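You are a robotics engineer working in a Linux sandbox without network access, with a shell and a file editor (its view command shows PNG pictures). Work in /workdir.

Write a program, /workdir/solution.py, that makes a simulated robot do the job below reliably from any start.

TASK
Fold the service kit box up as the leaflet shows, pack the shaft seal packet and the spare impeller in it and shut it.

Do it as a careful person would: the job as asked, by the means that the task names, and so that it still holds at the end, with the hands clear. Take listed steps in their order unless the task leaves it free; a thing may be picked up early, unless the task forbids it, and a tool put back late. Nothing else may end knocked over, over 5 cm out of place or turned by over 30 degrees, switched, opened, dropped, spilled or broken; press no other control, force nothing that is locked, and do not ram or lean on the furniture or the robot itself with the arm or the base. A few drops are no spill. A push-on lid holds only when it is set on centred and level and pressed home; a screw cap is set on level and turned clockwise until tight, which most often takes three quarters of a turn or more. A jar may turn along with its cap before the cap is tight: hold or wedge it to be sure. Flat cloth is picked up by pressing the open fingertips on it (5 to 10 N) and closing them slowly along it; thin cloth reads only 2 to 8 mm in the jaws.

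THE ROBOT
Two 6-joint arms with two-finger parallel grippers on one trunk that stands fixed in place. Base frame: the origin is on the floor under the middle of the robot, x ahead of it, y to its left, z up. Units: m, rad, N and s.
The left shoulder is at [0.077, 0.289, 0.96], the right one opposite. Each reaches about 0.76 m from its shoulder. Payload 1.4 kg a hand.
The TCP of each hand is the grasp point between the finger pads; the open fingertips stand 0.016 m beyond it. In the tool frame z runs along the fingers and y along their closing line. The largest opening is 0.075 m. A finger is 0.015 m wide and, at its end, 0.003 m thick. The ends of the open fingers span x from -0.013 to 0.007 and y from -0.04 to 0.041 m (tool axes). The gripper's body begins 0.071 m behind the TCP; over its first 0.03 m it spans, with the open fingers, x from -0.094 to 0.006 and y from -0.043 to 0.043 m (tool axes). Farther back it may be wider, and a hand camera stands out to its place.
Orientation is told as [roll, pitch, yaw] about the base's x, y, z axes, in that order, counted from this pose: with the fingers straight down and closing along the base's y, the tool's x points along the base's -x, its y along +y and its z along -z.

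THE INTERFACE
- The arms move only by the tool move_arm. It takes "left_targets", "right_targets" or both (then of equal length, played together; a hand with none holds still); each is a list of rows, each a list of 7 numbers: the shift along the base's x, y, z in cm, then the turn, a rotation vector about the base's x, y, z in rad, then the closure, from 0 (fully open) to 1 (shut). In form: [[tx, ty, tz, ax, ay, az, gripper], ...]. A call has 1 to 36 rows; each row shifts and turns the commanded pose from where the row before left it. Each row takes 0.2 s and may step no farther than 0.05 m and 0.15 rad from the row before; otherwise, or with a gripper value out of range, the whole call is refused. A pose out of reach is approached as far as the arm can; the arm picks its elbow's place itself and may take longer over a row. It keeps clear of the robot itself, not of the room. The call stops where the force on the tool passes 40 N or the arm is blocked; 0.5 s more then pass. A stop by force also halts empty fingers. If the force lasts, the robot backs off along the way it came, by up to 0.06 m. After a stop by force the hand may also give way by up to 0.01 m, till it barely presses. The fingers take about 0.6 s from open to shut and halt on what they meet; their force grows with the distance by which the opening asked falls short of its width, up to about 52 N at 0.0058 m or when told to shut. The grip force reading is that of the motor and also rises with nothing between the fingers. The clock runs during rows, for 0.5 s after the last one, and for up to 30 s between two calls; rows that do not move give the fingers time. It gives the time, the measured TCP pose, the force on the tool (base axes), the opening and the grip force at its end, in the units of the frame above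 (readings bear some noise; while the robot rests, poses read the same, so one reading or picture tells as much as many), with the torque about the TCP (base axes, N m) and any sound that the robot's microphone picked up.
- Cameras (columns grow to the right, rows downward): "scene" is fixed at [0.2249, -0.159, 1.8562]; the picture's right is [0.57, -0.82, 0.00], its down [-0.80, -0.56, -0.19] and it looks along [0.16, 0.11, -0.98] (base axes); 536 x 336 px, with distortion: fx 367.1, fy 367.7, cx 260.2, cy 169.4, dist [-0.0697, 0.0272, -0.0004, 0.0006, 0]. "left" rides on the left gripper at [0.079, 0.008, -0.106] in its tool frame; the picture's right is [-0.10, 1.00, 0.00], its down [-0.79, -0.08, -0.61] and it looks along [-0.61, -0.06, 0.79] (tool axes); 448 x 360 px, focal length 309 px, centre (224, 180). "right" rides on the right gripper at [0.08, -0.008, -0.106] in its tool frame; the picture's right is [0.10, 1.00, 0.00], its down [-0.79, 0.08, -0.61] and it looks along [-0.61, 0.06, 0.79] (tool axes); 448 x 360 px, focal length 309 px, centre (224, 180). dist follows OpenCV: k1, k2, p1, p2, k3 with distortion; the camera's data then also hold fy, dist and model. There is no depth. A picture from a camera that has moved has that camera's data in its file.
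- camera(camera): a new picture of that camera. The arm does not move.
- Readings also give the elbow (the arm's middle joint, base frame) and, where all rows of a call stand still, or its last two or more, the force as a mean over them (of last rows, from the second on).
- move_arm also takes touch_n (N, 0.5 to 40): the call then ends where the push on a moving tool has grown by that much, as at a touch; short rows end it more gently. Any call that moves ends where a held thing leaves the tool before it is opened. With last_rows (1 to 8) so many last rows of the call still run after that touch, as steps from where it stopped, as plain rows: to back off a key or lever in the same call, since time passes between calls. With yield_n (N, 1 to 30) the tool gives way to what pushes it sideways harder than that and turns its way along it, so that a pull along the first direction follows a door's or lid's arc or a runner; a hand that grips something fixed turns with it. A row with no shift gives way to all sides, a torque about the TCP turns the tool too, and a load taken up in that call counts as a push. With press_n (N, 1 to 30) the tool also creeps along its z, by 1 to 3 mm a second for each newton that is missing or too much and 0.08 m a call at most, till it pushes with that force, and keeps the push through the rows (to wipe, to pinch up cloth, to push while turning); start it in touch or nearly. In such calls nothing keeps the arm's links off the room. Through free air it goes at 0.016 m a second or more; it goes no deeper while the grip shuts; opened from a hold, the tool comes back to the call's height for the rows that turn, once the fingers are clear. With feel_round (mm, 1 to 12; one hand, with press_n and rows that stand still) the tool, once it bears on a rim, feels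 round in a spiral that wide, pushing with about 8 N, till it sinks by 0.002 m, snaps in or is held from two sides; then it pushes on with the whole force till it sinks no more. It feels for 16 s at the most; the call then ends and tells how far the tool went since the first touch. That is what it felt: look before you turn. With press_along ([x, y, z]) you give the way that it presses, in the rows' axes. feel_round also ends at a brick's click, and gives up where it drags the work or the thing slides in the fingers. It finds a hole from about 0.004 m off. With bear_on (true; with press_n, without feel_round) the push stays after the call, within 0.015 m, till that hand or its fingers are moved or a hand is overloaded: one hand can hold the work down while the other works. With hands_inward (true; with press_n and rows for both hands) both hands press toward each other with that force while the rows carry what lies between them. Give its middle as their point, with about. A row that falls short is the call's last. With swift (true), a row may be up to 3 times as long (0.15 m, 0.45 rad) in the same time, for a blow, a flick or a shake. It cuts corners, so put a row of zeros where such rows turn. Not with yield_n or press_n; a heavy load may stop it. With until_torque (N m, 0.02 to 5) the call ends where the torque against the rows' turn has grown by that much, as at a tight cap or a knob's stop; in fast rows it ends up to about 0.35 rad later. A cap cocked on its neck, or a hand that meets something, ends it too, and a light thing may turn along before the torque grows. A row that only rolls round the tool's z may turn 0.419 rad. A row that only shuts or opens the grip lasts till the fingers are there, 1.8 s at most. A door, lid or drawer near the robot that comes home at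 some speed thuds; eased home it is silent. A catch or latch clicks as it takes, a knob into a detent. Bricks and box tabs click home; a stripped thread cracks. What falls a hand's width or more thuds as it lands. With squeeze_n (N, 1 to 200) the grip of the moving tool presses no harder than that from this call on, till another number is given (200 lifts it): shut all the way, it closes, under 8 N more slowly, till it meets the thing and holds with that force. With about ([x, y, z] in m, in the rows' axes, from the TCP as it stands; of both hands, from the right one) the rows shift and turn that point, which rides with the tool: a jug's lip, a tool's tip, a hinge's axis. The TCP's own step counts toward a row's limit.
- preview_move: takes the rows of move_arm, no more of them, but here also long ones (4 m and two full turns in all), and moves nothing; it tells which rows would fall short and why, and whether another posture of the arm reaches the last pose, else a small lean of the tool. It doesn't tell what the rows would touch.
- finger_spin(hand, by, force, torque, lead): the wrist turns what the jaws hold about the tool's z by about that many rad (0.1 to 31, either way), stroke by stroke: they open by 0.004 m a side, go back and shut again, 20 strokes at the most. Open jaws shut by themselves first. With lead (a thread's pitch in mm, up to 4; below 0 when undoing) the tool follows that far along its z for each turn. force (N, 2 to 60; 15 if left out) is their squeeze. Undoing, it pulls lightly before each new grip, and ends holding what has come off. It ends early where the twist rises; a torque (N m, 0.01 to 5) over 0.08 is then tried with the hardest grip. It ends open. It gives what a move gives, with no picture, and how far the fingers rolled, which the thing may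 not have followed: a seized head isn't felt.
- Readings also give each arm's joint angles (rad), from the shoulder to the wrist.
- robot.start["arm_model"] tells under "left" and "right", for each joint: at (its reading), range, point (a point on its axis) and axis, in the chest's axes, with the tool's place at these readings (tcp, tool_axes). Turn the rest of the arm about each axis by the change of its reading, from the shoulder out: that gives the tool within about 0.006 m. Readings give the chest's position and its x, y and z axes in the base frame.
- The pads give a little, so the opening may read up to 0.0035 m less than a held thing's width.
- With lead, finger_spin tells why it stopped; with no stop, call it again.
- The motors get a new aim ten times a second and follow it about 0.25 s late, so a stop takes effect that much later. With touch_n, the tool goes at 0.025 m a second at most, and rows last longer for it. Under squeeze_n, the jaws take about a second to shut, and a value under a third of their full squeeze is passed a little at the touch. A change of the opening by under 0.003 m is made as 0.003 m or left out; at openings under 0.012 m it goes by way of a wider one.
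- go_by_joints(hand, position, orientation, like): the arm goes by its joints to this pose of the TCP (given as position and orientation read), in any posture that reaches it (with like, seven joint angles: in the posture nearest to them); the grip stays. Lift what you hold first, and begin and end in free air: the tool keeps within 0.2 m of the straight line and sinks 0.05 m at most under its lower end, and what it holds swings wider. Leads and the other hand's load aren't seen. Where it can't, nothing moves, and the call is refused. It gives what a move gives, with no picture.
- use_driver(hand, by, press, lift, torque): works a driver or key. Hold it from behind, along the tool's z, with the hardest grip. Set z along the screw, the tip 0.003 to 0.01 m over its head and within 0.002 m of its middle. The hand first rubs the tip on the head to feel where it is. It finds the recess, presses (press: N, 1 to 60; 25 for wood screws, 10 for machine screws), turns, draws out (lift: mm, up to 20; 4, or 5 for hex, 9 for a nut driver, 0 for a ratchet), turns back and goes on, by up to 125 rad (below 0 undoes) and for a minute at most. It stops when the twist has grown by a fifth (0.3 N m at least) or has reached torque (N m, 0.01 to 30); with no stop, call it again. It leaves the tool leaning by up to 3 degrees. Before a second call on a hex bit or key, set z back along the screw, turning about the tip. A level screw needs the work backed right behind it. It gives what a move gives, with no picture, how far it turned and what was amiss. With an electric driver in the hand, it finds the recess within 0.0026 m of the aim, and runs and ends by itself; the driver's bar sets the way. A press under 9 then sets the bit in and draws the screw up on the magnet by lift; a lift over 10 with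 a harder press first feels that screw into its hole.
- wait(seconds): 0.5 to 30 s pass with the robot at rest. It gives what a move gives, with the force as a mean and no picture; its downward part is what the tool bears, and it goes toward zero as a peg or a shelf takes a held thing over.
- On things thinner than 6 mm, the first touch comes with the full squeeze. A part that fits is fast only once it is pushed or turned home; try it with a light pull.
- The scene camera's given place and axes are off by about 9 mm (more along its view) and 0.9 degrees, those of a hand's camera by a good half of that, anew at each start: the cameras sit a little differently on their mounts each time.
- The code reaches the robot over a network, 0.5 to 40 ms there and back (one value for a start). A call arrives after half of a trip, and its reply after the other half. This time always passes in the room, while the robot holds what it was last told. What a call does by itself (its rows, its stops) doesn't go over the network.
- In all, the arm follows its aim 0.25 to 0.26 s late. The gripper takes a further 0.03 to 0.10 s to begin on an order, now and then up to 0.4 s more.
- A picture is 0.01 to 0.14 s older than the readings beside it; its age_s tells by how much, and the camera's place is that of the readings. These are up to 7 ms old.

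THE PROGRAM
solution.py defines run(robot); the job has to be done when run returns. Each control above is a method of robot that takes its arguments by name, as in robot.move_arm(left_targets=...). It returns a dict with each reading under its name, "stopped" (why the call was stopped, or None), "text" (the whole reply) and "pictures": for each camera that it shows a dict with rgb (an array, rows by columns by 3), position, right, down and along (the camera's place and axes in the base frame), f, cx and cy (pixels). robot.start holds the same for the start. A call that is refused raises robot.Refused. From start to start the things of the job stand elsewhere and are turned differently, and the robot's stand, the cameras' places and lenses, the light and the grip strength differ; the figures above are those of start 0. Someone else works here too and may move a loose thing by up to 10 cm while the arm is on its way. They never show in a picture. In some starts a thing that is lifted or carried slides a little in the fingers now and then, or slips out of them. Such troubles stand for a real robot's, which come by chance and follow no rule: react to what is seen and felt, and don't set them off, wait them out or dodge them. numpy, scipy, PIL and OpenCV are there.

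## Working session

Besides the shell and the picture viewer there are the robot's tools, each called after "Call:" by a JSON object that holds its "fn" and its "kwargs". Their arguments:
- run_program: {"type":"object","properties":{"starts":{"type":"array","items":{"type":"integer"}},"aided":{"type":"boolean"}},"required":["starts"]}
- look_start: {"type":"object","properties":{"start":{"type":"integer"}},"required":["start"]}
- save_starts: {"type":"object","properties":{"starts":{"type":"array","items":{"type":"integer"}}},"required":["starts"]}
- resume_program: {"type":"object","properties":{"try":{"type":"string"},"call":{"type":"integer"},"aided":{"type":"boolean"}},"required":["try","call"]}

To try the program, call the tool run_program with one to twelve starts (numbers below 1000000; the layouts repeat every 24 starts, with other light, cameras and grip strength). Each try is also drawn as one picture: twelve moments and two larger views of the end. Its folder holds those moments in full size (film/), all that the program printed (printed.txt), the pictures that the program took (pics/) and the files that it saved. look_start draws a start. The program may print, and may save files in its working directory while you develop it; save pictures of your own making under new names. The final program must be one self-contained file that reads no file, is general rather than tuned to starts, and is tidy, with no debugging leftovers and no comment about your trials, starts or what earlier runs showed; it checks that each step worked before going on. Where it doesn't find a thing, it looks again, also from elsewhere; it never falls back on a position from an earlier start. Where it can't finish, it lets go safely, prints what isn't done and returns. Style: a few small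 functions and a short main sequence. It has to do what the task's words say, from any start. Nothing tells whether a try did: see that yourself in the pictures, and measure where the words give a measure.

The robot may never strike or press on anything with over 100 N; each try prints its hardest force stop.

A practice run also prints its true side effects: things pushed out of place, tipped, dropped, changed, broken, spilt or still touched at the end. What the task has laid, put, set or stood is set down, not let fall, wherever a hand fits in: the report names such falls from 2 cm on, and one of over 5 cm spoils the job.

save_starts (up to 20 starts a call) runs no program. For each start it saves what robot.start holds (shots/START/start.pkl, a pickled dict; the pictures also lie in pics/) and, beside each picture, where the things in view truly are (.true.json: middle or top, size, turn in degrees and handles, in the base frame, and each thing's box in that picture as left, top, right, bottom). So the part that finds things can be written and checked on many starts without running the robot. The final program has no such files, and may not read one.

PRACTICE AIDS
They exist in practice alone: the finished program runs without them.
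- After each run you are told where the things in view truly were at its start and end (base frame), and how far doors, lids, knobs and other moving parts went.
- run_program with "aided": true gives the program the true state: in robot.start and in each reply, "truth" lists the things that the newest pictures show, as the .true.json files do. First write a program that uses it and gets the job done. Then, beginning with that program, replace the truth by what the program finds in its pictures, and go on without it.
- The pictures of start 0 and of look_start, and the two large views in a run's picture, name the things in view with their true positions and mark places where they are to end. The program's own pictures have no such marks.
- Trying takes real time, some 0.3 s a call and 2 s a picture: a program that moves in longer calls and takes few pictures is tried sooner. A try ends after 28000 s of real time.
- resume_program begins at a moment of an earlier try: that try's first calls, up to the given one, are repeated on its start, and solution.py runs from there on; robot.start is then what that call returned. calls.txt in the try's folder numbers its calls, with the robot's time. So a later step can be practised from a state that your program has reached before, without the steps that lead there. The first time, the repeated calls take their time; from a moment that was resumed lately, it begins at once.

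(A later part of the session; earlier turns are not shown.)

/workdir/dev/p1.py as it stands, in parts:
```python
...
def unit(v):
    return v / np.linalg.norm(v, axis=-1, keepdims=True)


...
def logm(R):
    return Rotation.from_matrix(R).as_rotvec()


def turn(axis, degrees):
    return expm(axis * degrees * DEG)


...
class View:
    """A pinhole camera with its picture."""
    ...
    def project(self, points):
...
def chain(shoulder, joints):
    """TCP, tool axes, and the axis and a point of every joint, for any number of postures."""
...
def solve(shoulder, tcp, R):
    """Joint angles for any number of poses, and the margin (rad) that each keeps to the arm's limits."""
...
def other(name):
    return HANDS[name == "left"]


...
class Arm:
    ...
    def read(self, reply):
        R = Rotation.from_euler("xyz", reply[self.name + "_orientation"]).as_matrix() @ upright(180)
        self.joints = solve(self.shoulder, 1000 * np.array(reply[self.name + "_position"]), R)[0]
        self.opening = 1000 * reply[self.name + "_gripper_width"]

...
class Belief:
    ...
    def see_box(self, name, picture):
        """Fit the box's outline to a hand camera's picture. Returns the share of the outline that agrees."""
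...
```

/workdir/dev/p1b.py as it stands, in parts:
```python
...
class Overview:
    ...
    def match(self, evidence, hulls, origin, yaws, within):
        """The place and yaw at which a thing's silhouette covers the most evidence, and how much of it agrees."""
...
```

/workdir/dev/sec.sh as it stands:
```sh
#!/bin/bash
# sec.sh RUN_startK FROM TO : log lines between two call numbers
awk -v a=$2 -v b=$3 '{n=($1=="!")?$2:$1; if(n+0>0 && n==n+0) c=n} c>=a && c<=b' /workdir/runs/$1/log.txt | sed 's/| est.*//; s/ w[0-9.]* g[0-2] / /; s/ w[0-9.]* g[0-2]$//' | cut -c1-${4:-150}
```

```bash
cd /workdir; dev/sec.sh 113_start18 350 372 200; echo; dev/sec.sh 113_start4 295 330 200 | head -50; echo; grep -h "hold \[" runs/113_*/log.txt | grep -E "\[ *-?[0-9.]+ +(165|185|210|235)" | cut -c1-150
```

```text
351 nipped r:-103,109,38 P-0,-0,1 w2.3 g24 be-=-25
354 held r:-67,43,39 P-0,-0,2 w2.3 g24 box[406  53 745] 26 t1 bk=-2 ld=2 s-=90 be-=146
measure back ear- 90.0 0.94 90
360 == bm box[406  53 742] 26 t0 s+=89 be+=86 fe+=90 fr=90 ld=1 tp=88 s-=90 be-=87 in=91 fe-=90 
left [ 1.2  0.7 21.9] (0, 180, 6, -28) hold [-40.  165.    6.5] [ 4.2  4.2 -8.1] [-5.7 -5.7 -5.9]
look right 0.88
   ! 363 ['stopped in row 16 (right hand): the arm was blocked (hand on something outside); the commanded pose is now the measured one']
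363 SETBACK a move was cut short: stopped in row 16 (right hand): the arm was blocked (hand on something outside); the commanded pose is now the measured one l:32,287,191 P0,-0,-1
again [405.8  54.2 740. ] 26.259314444280804 0.93
left [ 1.4  0.7 21.9] (0, 180, 6, -28) hold [-40.  165.    6.5] [ 4.2  4.2 -8.1] [-5.7 -5.7 -5.9]
look right 0.86
   ! 370 ['stopped in row 16 (right hand): the arm was blocked (hand on something outside); the commanded pose is now the measured one']
370 SETBACK a move was cut short: stopped in row 16 (right hand): the arm was blocked (hand on something outside); the commanded pose is now the measured one l:32,287,191 P0,-0,-1 bk=-1
again [402.9  53.3 740. ] 24.274519279759087 0.93
left [ 1.5  0.7 21.4] (0, 180, 12, -18) hold [-40.  165.    6.5] [ 4.2  4.2 -8.1] [-5.7 -5.7 -5.9]
look right 0.9

297 nipped r:-100,110,37 P-0,-0,0 w2.3 g24 be-=-20
300 held r:-64,36,41 P-0,1,-1 w2.3 g25 box[414  51 748] 25 t3 ld=3 be-=148
measure back ear- 90.0 0.72 90
306 == bm box[414  51 742] 25 t0 be+=79 ld=1 s+=89 be-=88 s-=89 fr=90 fe+=90 tp=84 fe-=90 in=95 
left [ 1.2  0.8 21.9] (0, 180, 6, -28) hold [-40.  165.    6.5] [ 4.2  4.2 -8.1] [-5.7 -5.7 -5.9]
look right 0.76
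   ! 309 ['stopped in row 16 (right hand): the arm was blocked (hand on something outside); the commanded pose is now the measured one']
309 SETBACK a move was cut short: stopped in row 16 (right hand): the arm was blocked (hand on something outside); the commanded pose is now the measured one l:8,300,191 P0,-0,-1
again [414.4  51.9 740. ] 25.72120854008788 0.93
left [ 1.6  0.8 20.8] (0, 180, 0, -28) hold [-40.  165.    6.5] [ 4.2  4.2 -8.1] [-5.7 -5.7 -5.9]
look right 0.88
316 hold r:-46,165,2 P1,0,-19
look left 0.78
319 at edge l:0,314,2 P-0,-6,-7
321 lifted l:13,264,32 P0,-1,-1 fl=9
322 at edge l:1,315,2 P-0,-6,-8
324 lifted l:-0,297,28 P1,-7,-2 fl=48
325 released l:-0,328,5 P-0,0,-2 fl=24

right [ 0.8  0.9 31.1] (180, 6, 8, 148) hold [ 60. 185.   3.] [  0.   0. -10.] [5.  8.7 0. ]
right [  0.8   1.  102.1] (0, 0, 8, 148) hold [ 60. 235.   3.] [  0.   0. -10.] [-7.1  7.1  0. ]
right [ 0.7  1.  23.1] (180, 12, 8, 148) hold [ 40. 185.   3.] [  0.   0. -10.] [5.  8.7 0. ]
right [  0.8   1.  103.6] (0, 0, 8, 148) hold [ 60. 210.   3.] [  0.   0. -10.] [-8.7  5.   0. ]
right [ 0.7  1.  28.3] (180, 12, 8, 148) hold [ 60. 235.   3.] [  0.   0. -10.] [-8.7  5.   0. ]
left [ 1.2  0.7 21.9] (0, 180, 6, -28) hold [-40.  165.    6.5] [ 4.2  4.2 -8.1] [-5.7 -5.7 -5.9]
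left [ 1.4  0.7 21.9] (0, 180, 6, -28) hold [-40.  165.    6.5] [ 4.2  4.2 -8.1] [-5.7 -5.7 -5.9]
left [ 1.5  0.7 21.4] (0, 180, 12, -18) hold [-40.  165.    6.5] [ 4.2  4.2 -8.1] [-5.7 -5.7 -5.9]
left [ 1.2  0.7 23.1] (0, 180, 18, -28) hold [-40.  165.    6.5] [ 4.2  4.2 -8.1] [-5.7 -5.7 -5.9]
right [ 0.7  1.  64.7] (180, 12, 8, 148) hold [ 60. 165.   3.] [  0.   0. -10.] [-5.   8.7  0. ]
right [ 0.8  1.  63.4] (180, 12, 22, 148) hold [ 60. 165.   3.] [  0.   0. -10.] [-5.   8.7  0. ]
right [ 0.8  1.  52.3] (180, 6, 8, 148) hold [ 60. 165.   3.] [  0.   0. -10.] [-5.   8.7  0. ]
right [ 1.   0.9 65.7] (180, 12, 8, 148) hold [ 60. 165.   3.] [  0.   0. -10.] [-5.   8.7  0. ]
right [ 0.7  1.  63.1] (180, 12, 8, 148) hold [ 60. 165.   3.] [  0.   0. -10.] [-5.   8.7  0. ]
right [ 0.8  1.  98.6] (0, 0, 8, 148) hold [  0. 235.   3.] [  0.   0. -10.] [-8.7  5.   0. ]
right [ 0.7  1.  29.5] (180, 12, 8, 148) hold [ 60. 235.   3.] [  0.   0. -10.] [-8.7  5.   0. ]
left [ 1.2  0.7 21.9] (0, 180, 6, -28) hold [-40.  165.    6.5] [ 4.2  4.2 -8.1] [-5.7 -5.7 -5.9]
left [ 1.4  0.7 21.9] (0, 180, 6, -28) hold [-40.  165.    6.5] [ 4.2  4.2 -8.1] [-5.7 -5.7 -5.9]
left [ 1.5  0.7 21.4] (0, 180, 12, -18) hold [-40.  165.    6.5] [ 4.2  4.2 -8.1] [-5.7 -5.7 -5.9]
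left [ 1.5  0.8 20.8] (0, 180, 0, -28) hold [-40.  165.    6.5] [ 4.2  4.2 -8.1] [-5.7 -5.7 -5.9]
right [ 0.8  0.6 62.1] (180, 6, 8, 148) hold [ 60. 165.   3.] [  0.   0. -10.] [-7.1  7.1  0. ]
right [ 0.8  1.  97.1] (0, 0, 8, 148) hold [ 40. 210.   3.] [  0.   0. -10.] [-8.7  5.   0. ]
right [ 0.7  1.  30.7] (180, 12, 8, 148) hold [ 60. 235.   3.] [  0.   0. -10.] [-8.7  5.   0. ]
left [ 1.2  0.7 21.9] (0, 180, 6, -28) hold [-40.  165.    6.5] [ 4.2  4.2 -8.1] [-5.7 -5.7 -5.9]
right [ 1.1  0.9 27. ] (0, 0, -6, -28) hold [ 60.  235.    4.2] [-1.8  1.  -9.8] [-8.5  4.9  2.1]
right [ 0.8  1.  24.8] (180, 6, 8, 148) hold [ 40. 185.   3.] [  0.   0. -10.] [2.6 9.7 0. ]
right [  0.8   1.  103.3] (0, 0, 8, 148) hold [ 60. 210.   3.] [  0.   0. -10.] [-8.7  5.   0. ]
right [ 0.7  1.  28.4] (180, 12, 8, 148) hold [ 60. 235.   3.] [  0.   0. -10.] [-8.7  5.   0. ]
left [ 1.2  0.8 21.9] (0, 180, 6, -28) hold [-40.  165.    6.5] [ 4.2  4.2 -8.1] [-5.7 -5.7 -5.9]
left [ 1.6  0.8 20.8] (0, 180, 0, -28) hold [-40.  165.    6.5] [ 4.2  4.2 -8.1] [-5.7 -5.7 -5.9]
right [ 1.1  0.9 26.3] (0, 0, 0, -28) hold [ 60.  235.    4.2] [-1.8  1.  -9.8] [-8.5  4.9  2.1]
right [ 1.3  0.9 26.3] (0, 0, 0, -28) hold [ 60.  235.    4.2] [-1.8  1.  -9.8] [-8.5  4.9  2.1]
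right [ 0.8  0.9 30.7] (180, 6, 8, 148) hold [ 60. 185.   3.] [  0.   0. -10.] [5.  8.7 0. ]
right [  0.8   1.  103.4] (0, 0, 8, 148) hold [ 60. 210.   3.] [  0.   0. -10.] [-8.7  5.   0. ]
right [ 0.7  1.  30.1] (180, 12, 22, 148) hold [ 60. 235.   3.] [  0.   0. -10.] [-8.7  5.   0. ]
left [ 1.2  0.7 21.9] (0, 180, 6, -28) hold [-40.  165.    6.5] [ 4.2  4.2 -8.1] [-5.7 -5.7 -5.9]
right [ 1.1  0.9 25.7] (0, 0, 0, -28) hold [ 60.  235.    4.2] [-1.8  1.  -9.8] [-8.5  4.9  2.1]
right [ 0.6  1.  95.1] (180, 18, 8, 148) hold [ 60. 165.   3.] [  0.   0. -10.] [-7.1  7.1  0. ]
right [ 0.8  1.  73.6] (0, 0, 8, 148) hold [ 40. 185.   3.] [  0.   0. -10.] [-8.7  5.   0. ]
```

```bash
cd /workdir; grep -h " hold " runs/113_*/log.txt | grep -v "hold \[" | awk '{print $3,$4}' | sed 's/.*P//' | awk -F, '{print $3}' | sort -n | uniq -c
```

```text
      2 -22
      3 -21
      5 -20
     14 -19
     26 -18
     10 -17
      4 -16
      1 -15
      2 -13
      1 -11
      5 -7
      1 -6
      1 -1
      5 -0
      9 0
      9 1
      3 2
      1 3
```

```bash
cd /workdir/dev; cat > t30.py <<'EOF'
import re,glob,sys
from p6 import *
np.set_printoptions(precision=2,suppress=True,linewidth=200)
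rows=[]
for f in sorted(glob.glob('/workdir/runs/11[0-9]_*/log.txt')):
    L=open(f).read().split('\n'); box=None
    for i,l in enumerate(L):
        m=re.search(r'box\[ *(-?\d+) +(-?\d+) +(\d+)\] (-?\d+)',l)
        if m: box=list(map(float,m.groups()))
        m=re.match(r'(left|right) \[.*hold \[(.*?)\] \[(.*?)\] \[(.*?)\]',l)
        if m and box:
            name=other(m.group(1)); tip,z,x=[np.array(m.group(k).split(),float) for k in (2,3,4)]
            if tip[2]>10: continue
            z=unit(z); x=unit(x-z*(x@z)); R=np.stack([x,np.cross(z,x),z],1); A=turn(Z,box[3]); sh=vec(60,300 if name=='left' else -300,960)
            p=vec(box[0],box[1],740)+A@tip; R=A@R
            j=solve(sh,p-R@TIP,R)[0]; tcp,RR,ax,pts=chain(sh,j)
            lag=np.cross(ax,p-pts)@(-18*Z)/STIFFNESS
            t2,R2=chain(sh,j+lag)[:2]
            nxt=' '.join(L[i+1:i+5]); out='BLOCK' if 'blocked' in nxt.split(' hold ')[0] else ('ok' if ' hold ' in nxt else '?')
            P=re.search(r' hold \w:\S+ (P\S+)',nxt)
            rows.append((np.linalg.norm(t2-tcp),np.abs(lag).max(),np.linalg.norm(logm(R2@RR.T)),out,f.split('/')[-2],tip,lag,P and P.group(1)))
rows.sort(key=lambda r:-r[0])
for r in rows[:45]: print('%.0f %.3f %.3f'%r[:3],*r[3:])
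print(len(rows),np.percentile([r[0] for r in rows],[10,50,75]))
EOF
python t30.py
```

```text
138 0.203 0.398 ok 113_start23 [-40.  165.    6.5] [ 0.    0.12  0.07  0.2   0.03 -0.  ] P1,1,-18
137 0.206 0.397 ok 113_start21 [-40.  165.    6.5] [ 0.    0.12  0.07  0.21  0.02 -0.  ] P0,0,-18
137 0.206 0.397 ? 113_start21 [-40.  165.    6.5] [ 0.    0.12  0.07  0.21  0.02 -0.  ] None
137 0.206 0.397 ? 113_start21 [-40.  165.    6.5] [ 0.    0.12  0.07  0.21  0.02 -0.  ] None
137 0.206 0.397 BLOCK 113_start21 [-40.  165.    6.5] [ 0.    0.12  0.07  0.21  0.02 -0.  ] None
136 0.207 0.397 BLOCK 113_start4 [-40.  165.    6.5] [ 0.    0.12  0.07  0.21  0.02 -0.  ] None
136 0.207 0.397 ok 113_start4 [-40.  165.    6.5] [ 0.    0.12  0.07  0.21  0.02 -0.  ] P1,0,-19
136 0.207 0.397 BLOCK 113_start18 [-40.  165.    6.5] [0.   0.12 0.07 0.21 0.02 0.  ] None
135 0.207 0.395 BLOCK 113_start18 [-40.  165.    6.5] [0.   0.12 0.07 0.21 0.02 0.  ] None
135 0.207 0.395 BLOCK 113_start18 [-40.  165.    6.5] [0.   0.12 0.07 0.21 0.02 0.  ] None
135 0.207 0.395 BLOCK 113_start18 [-40.  165.    6.5] [0.   0.12 0.07 0.21 0.02 0.  ] None
134 0.203 0.391 ok 113_start8 [-20.   40.    6.5] [ 0.    0.12  0.07  0.2   0.02 -0.  ] P-0,-1,-16
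130 0.206 0.387 ok 113_start77 [-40.  165.    6.5] [ 0.    0.11  0.07  0.21  0.02 -0.  ] P1,1,-19
126 0.202 0.379 ok 113_start21 [-20.   40.    6.5] [ 0.    0.11  0.07  0.2   0.03 -0.  ] P0,-0,-16
126 0.201 0.378 ok 111_start21 [-20.   40.    6.5] [ 0.    0.11  0.07  0.2   0.03 -0.  ] P0,-0,-17
125 0.201 0.377 ok 113_start18 [-20.   40.    6.5] [ 0.    0.11  0.07  0.2   0.03 -0.  ] P-0,0,-18
124 0.206 0.378 ok 111_start1 [-20.   40.    6.5] [ 0.    0.11  0.07  0.21  0.01 -0.  ] P0,0,-17
124 0.191 0.370 ok 113_start4 [-20.   40.    6.5] [ 0.    0.11  0.07  0.19  0.04 -0.  ] P1,-0,-18
123 0.202 0.375 ok 113_start20 [-20.   40.    6.5] [0.   0.11 0.07 0.2  0.03 0.  ] P1,0,-19
122 0.204 0.375 ok 113_start77 [-20.   40.    6.5] [0.   0.1  0.07 0.2  0.02 0.  ] P2,-1,-20
122 0.203 0.373 ok 113_start23 [-20.   40.    6.5] [ 0.    0.1   0.07  0.2   0.02 -0.  ] P1,-0,-18
121 0.122 0.330 ok 113_start23 [-10. 215.   3.] [ 0.    0.12  0.07  0.12 -0.12  0.03] P2,-0,-20
118 0.207 0.368 ok 113_start11 [-20.   40.    6.5] [0.   0.1  0.06 0.21 0.01 0.  ] P2,-0,-19
107 0.206 0.348 ok 113_start4 [25.  55.   6.5] [ 0.    0.09  0.06  0.21  0.02 -0.  ] P0,-1,-19
106 0.195 0.343 ok 113_start11 [ 0.  55.   6.5] [ 0.    0.09  0.06  0.19 -0.04  0.  ] P1,-4,-22
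106 0.195 0.343 ok 113_start11 [ 0.  55.   6.5] [ 0.    0.09  0.06  0.19 -0.04  0.  ] P2,-1,-18
106 0.195 0.342 ok 113_start11 [ 0.  55.   6.5] [ 0.    0.09  0.06  0.2  -0.04 -0.  ] P1,-2,-18
106 0.195 0.342 ok 113_start11 [ 0.  55.   6.5] [ 0.    0.09  0.06  0.2  -0.04 -0.  ] P2,-1,-18
105 0.195 0.342 ok 113_start11 [ 0.  55.   6.5] [ 0.    0.09  0.06  0.2  -0.04  0.  ] P1,-3,-21
105 0.206 0.345 ok 113_start21 [25.  55.   6.5] [ 0.    0.08  0.06  0.21  0.02 -0.  ] P0,0,-18
95 0.174 0.314 ok 113_start77 [ 0.  55.   6.5] [ 0.    0.08  0.05  0.17 -0.06  0.  ] P-1,0,-16
95 0.116 0.241 ok 111_start21 [-20.  120.    5.4] [ 0.    0.12  0.06  0.06  0.05 -0.  ] P-0,-1,-15
95 0.116 0.241 ok 111_start21 [-20.  120.    5.4] [ 0.    0.12  0.06  0.06  0.05 -0.  ] P-0,-1,-15
95 0.116 0.241 ok 111_start21 [-20.  120.    5.4] [ 0.    0.12  0.06  0.06  0.05 -0.  ] P-0,-1,-15
95 0.116 0.241 ok 111_start21 [-20.  120.    5.4] [ 0.    0.12  0.06  0.06  0.05 -0.  ] P-0,-1,-15
95 0.174 0.314 ok 113_start77 [ 0.  55.   6.5] [ 0.    0.08  0.05  0.17 -0.06  0.  ] P-0,-1,-18
92 0.163 0.305 ok 113_start23 [ 0.  55.   6.5] [ 0.    0.08  0.05  0.16 -0.07  0.  ] P0,-1,-18
92 0.163 0.305 ? 113_start23 [ 0.  55.   6.5] [ 0.    0.08  0.05  0.16 -0.07  0.  ] None
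92 0.163 0.305 ok 113_start23 [ 0.  55.   6.5] [ 0.    0.08  0.05  0.16 -0.07  0.  ] P0,-0,-18
92 0.161 0.304 ok 111_start1 [ 0.  55.   6.5] [ 0.    0.08  0.05  0.16 -0.07 -0.  ] P-0,0,-16
92 0.162 0.304 ok 113_start18 [ 0.  55.   6.5] [ 0.    0.08  0.05  0.16 -0.07 -0.  ] P1,-1,-19
91 0.163 0.303 ok 111_start21 [ 0.  55.   6.5] [ 0.    0.08  0.05  0.16 -0.07 -0.  ] P0,-0,-19
90 0.111 0.230 ok 113_start4 [-30. 215.   3.] [ 0.    0.11  0.06  0.04 -0.09  0.01] P1,-0,-18
89 0.111 0.225 ok 113_start77 [-30. 215.   3.] [ 0.    0.11  0.06  0.04 -0.09  0.01] P1,-0,-18
80 0.118 0.267 ? 113_start8 [ 0.  55.   6.5] [ 0.    0.08  0.05  0.12 -0.1  -0.  ] None
100 [ 20.38  66.75 106.48]
```

```bash
cd /workdir; dev/sec.sh 113_start8 240 275 220 | head -40; echo;  dev/sec.sh 113_start20 196 250 220 | head -60; cat dev/mos.py
```

```text
248 held r:-13,-72,91 P0,1,-0 fr=73 tp=38 in=7
measure front 40.0 0.91 40
253 == front box[414  66 741] 27 t0 s-=88 be-=-19 fe-=88 fr=39 tp=22 s+=89 be+=-29 in=1 fe+=88 
right [ 1.4 -0.  29.8] (0, 0, 6, 20) hold [ 0.  55.   6.5] [-1.5 -5.7 -8.1] [ 2.1  7.8 -5.9]
look left 0.0
look left 0.0
257 SETBACK the box's outline is not to be seen l:21,3,158 P0,1,1
again [414.6  56.7 740. ] 26.10125382706569 0.96
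right [ 1.7 -0.  29.8] (0, 0, 6, 20) hold [ 0.  55.   6.5] [-1.5 -5.7 -8.1] [ 2.1  7.8 -5.9]
look left 0.44
look left 0.0
263 SETBACK the box's outline is not to be seen l:36,51,156 P-0,0,1
again [416.   57.5 740. ] 27.504218168083725 0.95
right [ 1.7 -0.  25.3] (-15, 0, 12, 20) hold [ 0.  55.   6.5] [-1.5 -5.7 -8.1] [ 2.1  7.8 -5.9]
look left 0.0
look left 0.0
269 SETBACK the box's outline is not to be seen l:21,-19,157 P-1,-0,-1
again [414.8  55.9 740. ] 25.944492361024956 0.96
right [ 1.9 -0.  29.8] (0, 0, 6, 20) hold [ 0.  55.   6.5] [-1.5 -5.7 -8.1] [ 2.1  7.8 -5.9]
look left 0.44
look left 0.0
275 SETBACK the box's outline is not to be seen l:38,55,157 P-0,-1,-1
Traceback (most recent call last):
  File "/workdir/dev/devkit.py", line 54, in staged
    f(rig); spy.take(spy.wait(seconds=0.5)); show(rig,'== '+f.__name__,est=True)
    ~^^^^^
  File "solution.py", line 16, in f
    def f(g): attempt(g,*step[1:])
              ~~~~~~~^^^^^^^^^^^^^
  File "/workdir/dev/p6.py", line 228, in attempt
    raise setback
  File "/workdir/dev/p6.py", line 224, in attempt
    return step(rig, *arguments)
  File "/workdir/dev/p6.py", line 157, in fold_inner
    roll_front(rig, pins(rig, FRONT_HOLDS))
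    ~~~~~~~~~~^^^^^^^^^^^^^^^^^^^^^^^^^^^^^
  File "/workdir/dev/p3.py", line 645, in roll_front
    name, choice = team_up(rig, choices, route, [(lean / 35) ** 2 + abs(slide) / 300 - tilt / 50
                   ~~~~~~~^^^^^^^^^^^^^^^^^^^^^^^^^^^^^^^^^^^^^^^^^^^^^^^^^^^^^^^^^^^^^^^^^^^^^^

198 held l:56,-1,30 P-3,1,-4 be+=-4 s+=137 fe+=-4
206 held l:48,-2,17 P-4,1,-12 be+=-71 s+=159 fe+=-71
measure side+ 85.0 0.94 86
211 == sp box[419  75 742] 61 t0 be-=-26 s-=90 fe-=-26 be+=-37 s+=93 fe+=-37 
right [ 0.7  1.  64.7] (180, 12, 8, 148) hold [ 60. 165.   3.] [  0.   0. -10.] [-5.   8.7  0. ]
look left 0.42
look left 0.53
215 SETBACK the box's outline is not to be seen l:64,167,155 P0,0,-1
again [417.6  80.6 740. ] 61.68697733200928 0.88
right [ 0.8  1.  63.4] (180, 12, 22, 148) hold [ 60. 165.   3.] [  0.   0. -10.] [-5.   8.7  0. ]
look left 0.54
look left 0.57
223 hold l:60,165,-6 P1,1,-13 box[415  75 764] 62 t16
look right 0.0
look right 0.0
227 SETBACK the box's outline is not to be seen l:60,165,-6 P1,1,-12
again [417.2  79.9 740. ] 61.313448744323374 0.88
right [ 0.8  1.  52.3] (180, 6, 8, 148) hold [ 60. 165.   3.] [  0.   0. -10.] [-5.   8.7  0. ]
look left 0.52
look left 0.72
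236 hold l:60,165,-6 P1,1,-11 ld=-2 w+=1
look right 0.0
look right 0.0
240 SETBACK the box's outline is not to be seen l:60,165,-7 P1,1,-11
again [415.4  78.4 740. ] 60.93805710213652 0.89
right [ 1.   0.9 65.7] (180, 12, 8, 148) hold [ 60. 165.   3.] [  0.   0. -10.] [-5.   8.7  0. ]
look left 0.62
246 hold l:60,164,-6 P1,1,-13
look right 0.0
look right 0.0
250 SETBACK the box's outline is not to be seen l:60,164,-6 P1,1,-12 box[412  74 764] 62 t16
Traceback (most recent call last):
  File "/workdir/dev/devkit.py", line 54, in staged
    f(rig); spy.take(spy.wait(seconds=0.5)); show(rig,'== '+f.__name__,est=True)
    ~^^^^^
  File "solution.py", line 16, in f
    def f(g): attempt(g,*step[1:])
              ~~~~~~~^^^^^^^^^^^^^
  File "/workdir/dev/p6.py", line 228, in attempt
    raise setback
  File "/workdir/dev/p6.py", line 224, in attempt
    return step(rig, *arguments)
  File "/workdir/dev/p6.py", line 149, in turn_ear
    fold_ear(rig, m, n, grips(rig) if (m, n) == (1, 1) else pins(rig, np.r_[BASE_PLACES[::2], LID_PLACES], {panel: 141}))
    ~~~~~~~~^^^^^^^^^^^^^^^^^^^^^^^^^^^^^^^^^^^^^^^^^^^^^^^^^^^^^^^^^^^^^^^^^^^^^^^^^^^^^^^^^^^^^^^^^^^^^^^^^^^^^^^^^^^^^
  File "/workdir/dev/p3.py", line 557, in fold_ear
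    name, choice = team_up(rig, choices, route, cost, holds)
                   ~~~~~~~^^^^^^^^^^^^^^^^^^^^^^^^^^^^^^^^^^
  File "/workdir/dev/p3.py", line 336, in team_up
    approach(rig, name, tips[i, 0], axes[i, 0])
    ~~~~~~~~^^^^^^^^^^^^^^^^^^^^^^^^^^^^^^^^^^^
  File "/workdir/dev/p3.py", line 179, in approach
    raise Stuck("the box's outline is not to be seen")
p1.Stuck: the box's outline is not to be seen

250 failed l:60,164,-6 P1,1,-12 r:-104,-109,147 P0,0,2 w74.9 g0 box[412  74 764] 62 t16 be-=-26 s-=90 ld=-2 fe-=-26 be+=-37 s+=92 fe+=-37 
import sys,cv2,numpy as np,glob,os
# usage: mos.py out cols scale [rot] files...
out=sys.argv[1]; cols=int(sys.argv[2]); sc=float(sys.argv[3]); fs=sys.argv[4:]
rot=False
if fs[0]=='rot': rot=True; fs=fs[1:]
ims=[]
for f in fs:
    im=cv2.imread(f)
    if rot and ('left' in os.path.basename(f) or 'right' in os.path.basename(f)): im=im[::-1,::-1].copy()
    im=cv2.resize(im,None,fx=sc,fy=sc,interpolation=cv2.INTER_CUBIC if sc>1 else cv2.INTER_AREA)
    cv2.putText(im,os.path.basename(f)[:-4],(3,14),0,0.5,(0,255,255),1)
    ims.append(im)
H=max(i.shape[0] for i in ims); W=max(i.shape[1] for i in ims)
rows=(len(ims)+cols-1)//cols
m=np.zeros((rows*H,cols*W,3),np.uint8)
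for k,i in enumerate(ims): m[k//cols*H:k//cols*H+i.shape[0],k%cols*W:k%cols*W+i.shape[1]]=i
cv2.imwrite(out,m)
```

```bash
cd /workdir/dev; cat > t31.py <<'EOF'
import pickle,sys
from p6 import *
from devkit import *
def load(run,tag):
    rig,name,T,n=pickle.load(open(f'ck/{run}_{tag}.pkl','rb'))
    for h,a in rig.arms.items(): a.cal=rig.belief.x[rig.belief.CAL[h]]
    return rig,pickle.load(open(f'/workdir/runs/{run}/pics.pkl','rb'))
if __name__=='__main__':
    rig,pics=load('113_start20','sp')
    ims=[]
    sc=[p for p in pics if p['cam']=='scene' and p['n']>211][0]
    view=View(sc['pic'],1000*np.array(sc['pic']['position'])+rig.scene_shift)
    im=sc['pic']['rgb'].copy(); im=cv2.resize(im,None,fx=1.6,fy=1.6)
    c=max(cv2.findContours(rig.table.astype(np.uint8),cv2.RETR_EXTERNAL,cv2.CHAIN_APPROX_NONE)[0],key=len)[:,0]
    for u,v in view.project(GRID[c[:,1],c[:,0]]): cv2.circle(im,(int(u*1.6),int(v*1.6)),1,(255,0,0),-1)
    cv2.imwrite('out/a.png',im[...,::-1])
    row=[p['pic']['rgb'][::-1,::-1] for p in pics if 211<p['n']<216 and p['cam']=='left'][:2]
    rig,pics=load('113_start8','front')
    row+=[p['pic']['rgb'][::-1,::-1] for p in pics if 253<p['n']<258 and p['cam']=='left'][:2]
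    cv2.imwrite('out/b.png',np.vstack([np.hstack(row[:2]),np.hstack(row[2:])])[...,::-1])
EOF
python t31.py
```

```text
(no output)
```

View /workdir/dev/out/a.png

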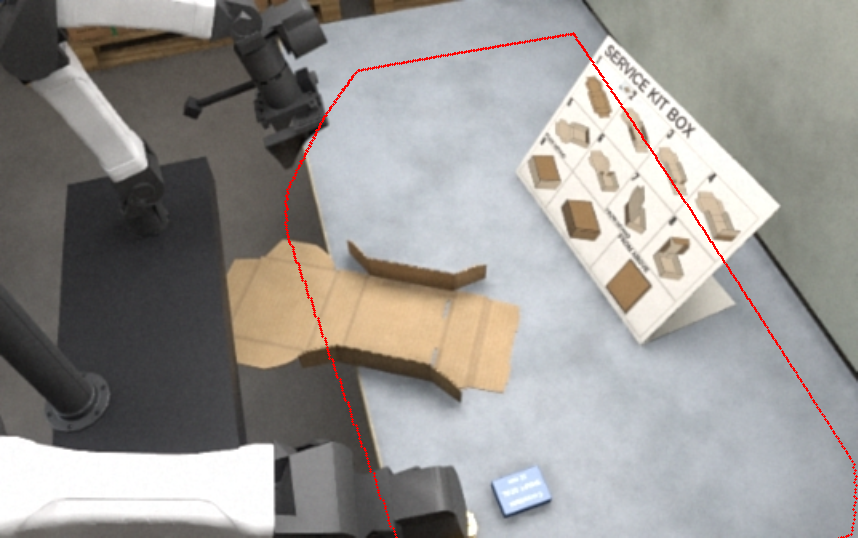

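View /workdir/dev/out/b.png

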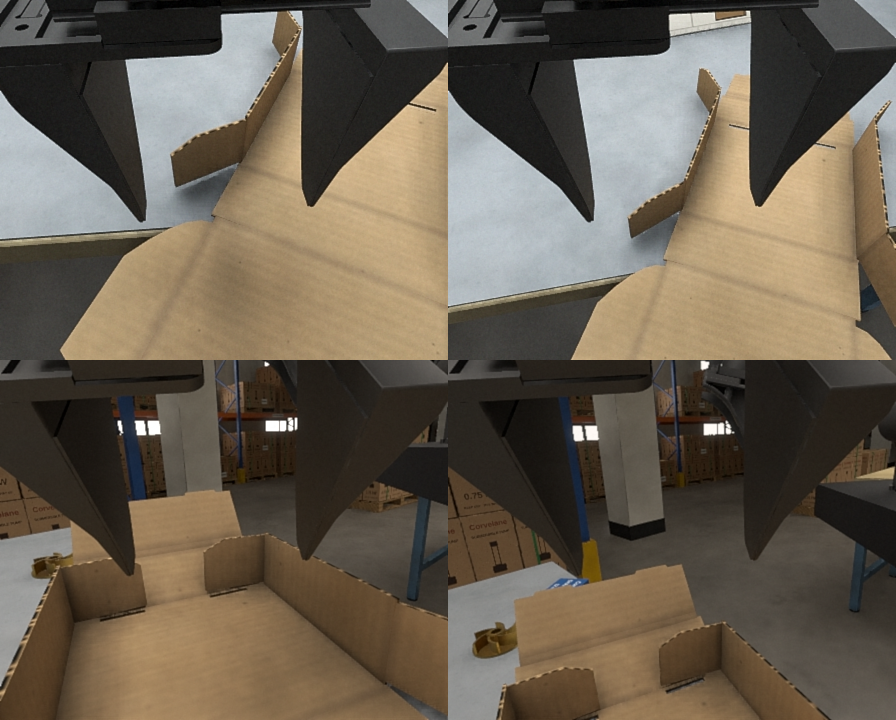

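```bash
cd /workdir/dev; cat > t32.py <<'EOF'
from t31 import *
def fit(rig,p,name):
    for a in rig.arms.values(): a.read(p['r'])
    print(' before',rig.belief.x[:4],rig.belief.angles, np.sqrt(np.diag(rig.belief.cov))[:19])
    s=rig.belief.see_box(name,p['pic']); print(p['n'],s,rig.belief.x[:4],rig.belief.angles)
    print('   true',[ (k,round(v['now'])) for k,v in p['T'].items() if 'now' in v],p['T']['service kit box']['centre'])
    im=cv2.resize(p['pic']['rgb'],None,fx=1.5,fy=1.5); view,uv,ag=rig.belief.last_fit
    for (u,v),a in zip(uv,ag): cv2.circle(im,(int(u*1.5),int(v*1.5)),1,(0,255,0) if a else (255,0,0),-1)
    return im[::-1,::-1]
if __name__=='__main__':
    rig,pics=load(sys.argv[1],sys.argv[2]); a,b=int(sys.argv[3]),int(sys.argv[4])
    ims=[fit(rig,p,p['cam']) for p in pics if a<p['n']<=b and p['cam']!='scene'][:2]
    cv2.imwrite('out/b.png',np.hstack(ims)[...,::-1])
EOF
python t32.py 113_start20 sp 211 216
```

```text
 before [422.5  76.8 744.3  61.9] [  0.   -0.   -0.   -0.    0.    0.    0.   86.1 -28.5 -28.   -0.   86.5 -25.1 -28.   -0. ] [2.2 2.1 2.  0.3 0.1 0.  0.  0.  0.  0.  0.  2.3 4.3 8.  0.  2.1 3.6 8.  0. ]
213 0.4367816091954023 [422.8  77.  744.5  61.7] [  0.   -0.   -0.   -0.    0.    0.    0.   86.3 -29.4 -31.8   0.   86.5 -25.1 -28.   -0. ]
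   true [('back ear-', -26), ('wing-', 0), ('side-', 90), ('back', 0), ('lid', -1), ('front ear-', -26), ('flap', 0), ('wing+', 1), ('front', 0), ('back ear+', -37), ('top', 0), ('side+', 93), ('front ear+', -37), ('inner', 0)] [0.419, 0.075, 0.742]
 before [422.8  77.  744.5  61.7] [  0.   -0.   -0.   -0.    0.    0.    0.   86.3 -29.4 -31.8   0.   86.5 -25.1 -28.   -0. ] [1.9 1.9 1.9 0.3 0.1 0.  0.  0.  0.  0.  0.  2.1 3.9 2.  0.  2.1 3.6 8.  0. ]
215 0.7461139896373057 [423.4  76.7 744.3  61.7] [  0.   -0.   -0.    0.    0.    0.    0.   91.5 -38.  -36.4   0.   90.6 -31.1 -26.3  -0. ]
   true [('back ear-', -26), ('wing-', 0), ('side-', 90), ('back', 0), ('lid', -1), ('front ear-', -26), ('flap', 0), ('wing+', 1), ('front', 0), ('back ear+', -37), ('top', 0), ('side+', 93), ('front ear+', -37), ('inner', 0)] [0.419, 0.075, 0.742]
```

View /workdir/dev/out/b.png

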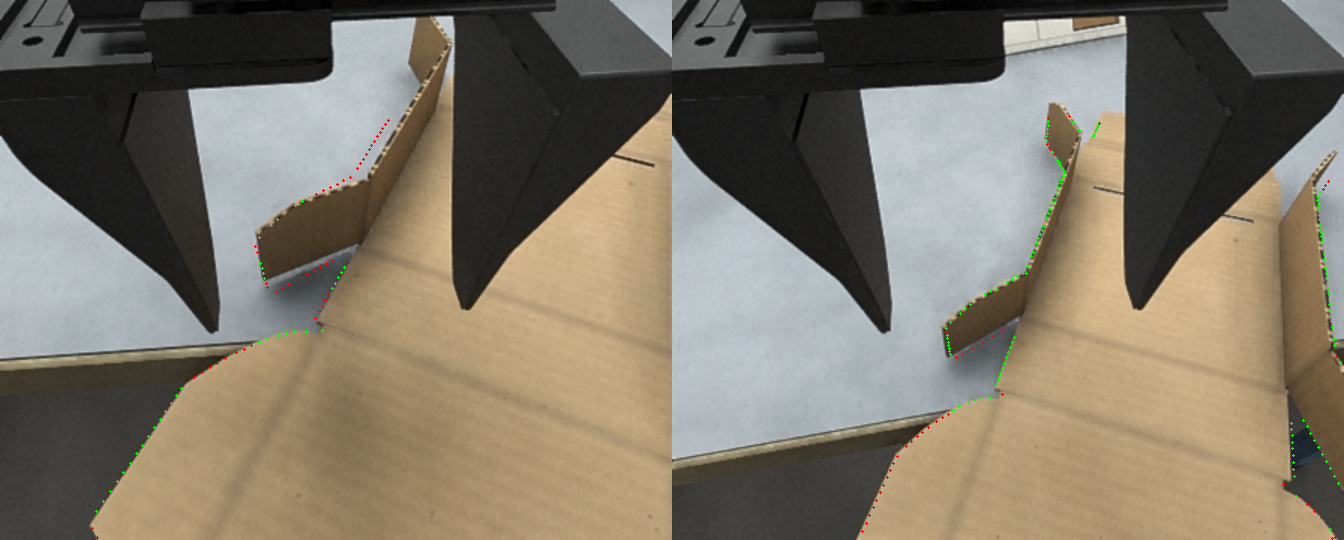

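```bash
cd /workdir; dev/sec.sh 113_start11 252 330 170 | head -50; echo;  dev/sec.sh 113_start4 225 272 170 | head -40
```

```text
253 hold l:-7,60,3 P1,-2,-18
look right 0.86
277 held r:-2,-47,12 P1,-2,-3 s+=90 s-=90 fr=89 fe+=90 tp=97 fe-=90 in=58
278 pinched r:-2,-46,12 P1,-2,-2 w24.2 g12 tp=95 in=66
279 pinched r:-2,-52,12 P1,-1,-3 w8.7 g36 fr=90 tp=70 in=110
281 eased r:-4,-68,18 P0,-0,0 w10.2 g6 in=109
   ! 282 ['stopped in row 9 (right hand): the force on the tool passed its limit at 40 N (the readings are from after the stop); the commanded pose is now the measured on
282 SETBACK a move was cut short: stopped in row 9 (right hand): the force on the tool passed its limit at 40 N (the readings are from after the stop); the commanded pose
   ! 285 ['stopped in row 4 (right hand): the held thing left the tool; the commanded pose is now the measured one']
again [360.4 -36.4 740. ] 26.361970058322918 0.79
right [ 1.7  0.7 31.4] (0, 0, 6, 20) hold [ 0.  55.   6.5] [-0.  -5.9 -8.1] [ 0.   8.1 -5.9]
look left 0.62
291 hold l:-7,58,3 P2,-1,-18 box[378 -43 741] 27 t0 tp=77 in=102
look right 0.97
315 held r:-0,-50,13 P0,2,-2 tp=79 in=100
   ! 316 ['heard: click, click']
316 pinched r:0,-63,12 P0,4,-2 w9.3 g29 tp=80
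318 topped r:-0,-81,54 P0,0,-16 tp=89 in=91
measure front 75.0 0.67 72
323 SETBACK the front does not stay folded l:120,338,187 P0,0,-1
again [360.5 -41.1 740. ] 24.757041435592317 0.88
right [ 1.9  0.7 39.8] (15, 0, 0, 20) hold [ 0.  55.   6.5] [-0.  -5.9 -8.1] [ 0.   8.1 -5.9]
look left 0.79
327 hold l:-5,60,4 P1,-4,-22
look right 0.95

225 hold l:-25,58,5 P-1,-0,-17
look right 0.91
249 held r:0,-45,13 P1,-2,-3 s-=90 fr=90 fe+=90 tp=98 fe-=90 in=50
250 pinched r:-0,-49,11 P0,-1,-2 w26.4 g12 tp=96 in=62
251 pinched r:-0,-56,12 P0,-0,-3 w8.7 g24 tp=70 in=110
   ! 253 ['stopped in row 4 (right hand): the held thing left the tool; the commanded pose is now the measured one']
   ! 254 ['stopped in row 2 (right hand): the held thing left the tool; the commanded pose is now the measured one']
   ! 255 ['stopped in row 2 (right hand): the held thing left the tool; the commanded pose is now the measured one']
   ! 256 ['stopped in row 2 (right hand): the held thing left the tool; the commanded pose is now the measured one']
   ! 257 ['stopped in row 2 (right hand): the held thing left the tool; the commanded pose is now the measured one']
   ! 258 ['stopped in row 2 (right hand): the held thing left the tool; the commanded pose is now the measured one']
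259 eased r:1,-72,18 P0,-0,0 tp=78 in=102
   ! 260 ['heard: click, click']
260 slid r:-2,-71,3 P-0,-1,-11 w8.7 g47 tp=84 in=97
262 eased r:0,-71,13 P-0,-0,3 w9.3 g12
264 topped r:-1,-72,55 P0,-0,-17 in=95
measure front 95.0 0.96 89
271 == roll box[413  49 741] 25 t0 be+=-23 s+=89 be-=-29 s-=90 fr=90 fe+=90 tp=84 fe-=90 in=95 
left [ 0.7  0.7 23.4] (0, 12, 8, 148) hold [-86.5 -28.8  26.5] [ 0.   5.  -8.7] [-0.  -8.7 -5. ]
look right 0.87
```

```bash
cd /workdir; dev/sec.sh 113_start4 462 512 190 | head -50; echo; for s in 23 77; do n=$(grep '== wp' runs/113_start$s/log.txt | cut -d' ' -f1); m=$(grep '== back' runs/113_start$s/log.txt | cut -d' ' -f1); dev/sec.sh 113_start$s $n $m 190; done
```

```text
462 hold l:-88,49,23 P0,-0,-0 w2.3 g25
463 slid l:-96,152,27 P-0,-0,1 w2.3 g24 box[415  26 743] 14 t1
look 0.88
left [  0.9   0.1 141.4] (0, 180, -6) hold [-86.5  -9.6  26.5] [ 0.   6.4 -7.7] [-0.  -7.7 -6.4]
look right 0.84
471 nipped r:-87,-9,24 P-0,-0,0 w2.3 g23
472 hold r:-88,-10,22 P-0,-0,-7 w2.3 g24
look left 0.72
476 nipped l:-1,278,20 P0,1,1 w2.3 g24 fl=62
478 held l:-1,169,182 P1,-0,4 w2.3 g25 bk=29 be+=83 ld=40 fl=32
479 lifted l:-0,258,183 P0,1,1 bk=9 be+=79 ld=17 fl=44
left 0.94 (0, 180, 0, -27)
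495 held l:1,64,179 P-0,-0,-1 w0.0 g19 bk=26 be+=82 ld=77 fl=51
measure back 25.0 0.81 27
501 SETBACK the back wall does not stay up l:-35,321,189 P0,0,-1 bk=6 be+=79 ld=38
again [420.   21.6 740. ] 15.640478205133611 0.87
left [  0.8   0.2 119.5] (-35, 180, 0) hold [86.5 -9.6 26.5] [ 0.   6.4 -7.7] [-0.  -7.7 -6.4]
look right 0.74
506 nipped r:83,-9,21 P-0,-0,1 w2.3 g23 box[410  24 742] 14 t0
507 hold r:83,-10,19 P0,-0,-7 w2.3 g23
look left 0.0
look left 0.0
511 SETBACK the box's outline is not to be seen l:-52,258,152 P-0,-2,-3
again [412.6  21.3 740. ] 15.447087760317281 0.87
left [  1.3   0.1 141.7] (0, 180, -12) hold [-86.5  -9.6  26.5] [ 0.   6.4 -7.7] [-0.  -7.7 -6.4]
look right 0.65

466 == wp box[531 -20 742] 35 t0 w-=93 fl=50 be-=88 in=96 tp=84 s-=89 fr=90 w+=96 fe-=90 fe+=90 be+=84 s+=89 
bring back [522.7 -22.3  34.4] [420.3  40.   10. ]
see packet scene [ 624.8 -144. ] 108 0.97
see impeller scene [ 508.1 -236.8] 0 1.0
slide left 1.37 [-86.5  48.   26.5] [-49.3 109.3   0. ] -24
look left 0.83
472 nipped l:-89,50,22 P0,1,3 w2.4 g24 box[528 -22 741] 34 t0
473 hold l:-89,50,22 P0,1,3 w2.4 g24
474 slid l:-111,190,26 P0,0,2 w2.4 g24 box[423  38 744] 10 t1
look 0.9
left [  0.9   0.1 134.2] (0, 180, -6) hold [-86.5  -9.6  26.5] [ 0.   6.4 -7.7] [-0.  -7.7 -6.4]
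look right 0.73
482 nipped r:-86,-8,25 P0,0,-0 w2.4 g24
483 hold r:-87,-8,23 P0,-0,-7 w2.4 g24
look left 0.9
487 nipped l:-4,278,19 P-0,1,1 w2.4 g23 box[422  40 741] 11 t0 fl=64
489 held l:-3,173,186 P0,-1,3 w2.4 g23 fl=42 ld=11 bk=50 be+=86
490 lifted l:-2,258,183 P0,0,2 fl=52 ld=-0 bk=19 be+=84
left 0.95 (0, 180, 0, -27)
506 held l:1,64,178 P-0,0,2 w0.0 g5 be-=89 ld=9 bk=87 be+=89
measure back 40.0 0.92 40
513 == back box[422  39 741] 11 t0 w-=93 fl=52 be-=88 ld=0 in=96 bk=41 tp=84 s-=90 fr=90 w+=96 fe-=90 fe+=90 be+=85 s+=89 
carry packet right -7.73 [ 172.4 -217.4    1.6] [ 0.3 -2.6 -9.7] [32.9  3.   4.6] [-9.7  0.  -2.6]
carry packet right -7.68 [ 172.2 -215.5    0. ] [  0.   0. -10.] [  30.6 -185.2    0. ] [-10.   0.   0.]
draw packet right 0.51 [-81.5  38.1   0. ]
see packet right [ 614.7 -146.4] 104 0.77
436 == wp box[484 -10 742] 38 t0 be-=87 w-=96 be+=82 w+=96 s-=89 fl=49 s+=89 fr=90 fe-=90 in=92 tp=87 fe+=90 
bring back [481.2  -0.2  39. ] [418.7  23.   17.4]
see packet scene [706.2  62. ] 0 0.08
see impeller scene [ 436.7 -176.7] 0 0.22
slide left 1.46 [-86.5  48.   26.5] [-34.   57.3   0. ] -22
look left 0.76
442 nipped l:-86,50,22 P-0,-0,0 w2.4 g24
443 hold l:-86,50,22 P-0,-0,0 w2.4 g24
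444 slid l:-98,136,26 P0,-0,1 w2.4 g25 box[419  12 744] 17 t1
look 0.77
left [  0.9   0.1 140.8] (0, 180, -6) hold [-86.5  -9.6  26.5] [ 0.   6.4 -7.7] [-0.  -7.7 -6.4]
look right 0.89
452 nipped r:-88,-8,24 P-0,-1,2 w2.4 g24 box[416  11 742] 16 t0
453 hold r:-89,-10,22 P-0,-1,-7 w2.4 g24
look left 0.87
457 nipped l:-2,277,22 P-0,0,-2 w2.6 g18 fl=64
459 held l:-2,173,187 P0,-1,2 w2.4 g17 bk=48 ld=12 be+=86 fl=44
460 lifted l:-0,259,184 P0,-0,0 bk=18 ld=0 be+=82 fl=52
left 0.93 (0, 180, 0, -27)
476 held l:1,63,179 P0,-0,1 w0.0 g20 bk=86 ld=10 be-=89 be+=89
measure back 40.0 0.92 39
483 == back box[415  10 741] 16 t0 bk=40 ld=1 be-=87 w-=96 be+=85 w+=96 s-=90 fl=52 s+=89 fr=90 fe-=90 in=92 tp=87 fe+=90 
carry packet left -4.75 [296.  -47.9   4.2] [ 7.  -0.6 -7.1] [38.   3.   7.2] [-7.1  0.  -7.1]
carry packet left -4.64 [296.  -47.9   4.2] [ 7.  -0.6 -7.1] [  65.7 -170.7    4.2] [-3.5  6.1 -7.1]
draw packet left 0.13 [-187.   -95.6    0. ]
see packet left [702.  66.] 0 0.61
```

```bash
cd /workdir; for d in runs/111_* runs/113_*; do echo "-- $d"; grep -E -B2 -A1 "measure (back|front) ear" $d/log.txt | grep -v '^--' | sed 's/| est.*//' | awk '/nipped/{n=$3} /held/{h=$0; sub(/.*held /,"",h); sub(/ P[^ ]* w[^ ]* g[^ ]*/,"",h); sub(/box\[[^]]*\] [-0-9]* /,"",h)} /measure/{m=$2$3" "$5" "$6; e=substr($2,1,1) "e" substr($3,4,1)} /==/{for(i=1;i<=NF;i++) if(index($i,e"=")==1) t=$i; print "  ",m,t,"|",n,h}'; done | cut -c1-130
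```

```text
-- runs/111_start1
-- runs/111_start21
-- runs/113_start11
   frontear- 0.92 90 fe-=88 | r:-100,-107,40 r:-66,-41,43 bk=-2 s-=88 ld=1 fe-=148
   frontear+ 0.8 92 fe+=87 | r:103,-108,39 r:66,-39,41 fe+=147
-- runs/113_start18
   frontear- 0.95 90 fe-=88 | r:-103,-109,36 r:-67,-38,38 bk=-3 ld=2 s-=88 fe-=149
   frontear+ 0.87 92 fe+=87 | r:101,-110,38 r:67,-39,38 fe+=147
   backear+ 0.73 88 be+=86 | l:99,109,39 l:66,43,42 be+=145
   backear- 0.94 90 be-=87 | r:-103,109,38 r:-67,43,39 t1 bk=-2 ld=2 s-=90 be-=146
-- runs/113_start20
-- runs/113_start21
   frontear- 0.95 90 fe-=88 | r:-97,-108,36 r:-67,-40,39 fe-=148 ld=1 bk=-1
   frontear+ 0.66 93 fe+=87 | r:103,-106,37 r:68,-41,39 fe+=147
   backear+ 0.97 85 be+=85 | l:103,107,40 l:65,46,40 be+=143
   backear- 0.82 90 be-=88 | r:-98,110,37 r:-66,38,40 t1 ld=2 s-=89 be-=148
-- runs/113_start23
   frontear- 0.94 90 fe-=88 | r:-97,-109,38 r:-64,-42,42 s-=89 fe-=148
   frontear+ 0.84 94 fe+=88 | r:96,-109,37 r:68,-41,39 fe+=147
   backear+ 0.82 90 be+=84 | l:96,111,38 l:63,44,41 t1 s-=91 be+=142
   backear- 0.79 90 be-=88 | r:-97,111,37 r:-65,39,40 t1 be-=148 ld=3 bk=-2
-- runs/113_start4
   frontear- 0.94 90 fe-=88 | r:-100,-109,36 r:-66,-40,40 bk=-2 ld=2 s-=88 fe-=148
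   frontear+ 0.69 91 fe+=87 | r:98,-110,38 r:68,-44,42 bk=1 fe+=147
   backear+ 0.91 83 be+=79 | l:98,110,38 l:60,53,39 t0 be+=134 s-=91
   backear- 0.72 90 be-=88 | r:-100,110,37 r:-64,36,41 t3 ld=3 be-=148
-- runs/113_start77
   frontear- 0.88 90 fe-=88 | r:-108,-107,38 r:-65,-39,40 bk=-2 ld=1 s-=89 fe-=148
   frontear+ 0.72 95 fe+=87 | r:105,-106,34 r:68,-40,37 ld=2 s+=89 fe+=147
   backear+ 0.7 83 be+=82 | l:105,108,37 l:62,50,39 t0 be+=139 s+=89
   backear- 0.89 90 be-=87 | r:-98,109,38 r:-67,34,41 t3 ld=3 be-=146
-- runs/113_start8
   frontear- 0.97 90 fe-=88 | r:-99,-106,36 r:-68,-42,42 t0 bk=-3 fe-=148 ld=4
   frontear+ 0.94 90 fe+=88 | r:100,-108,37 r:67,-41,40 s+=89 fe+=148
```

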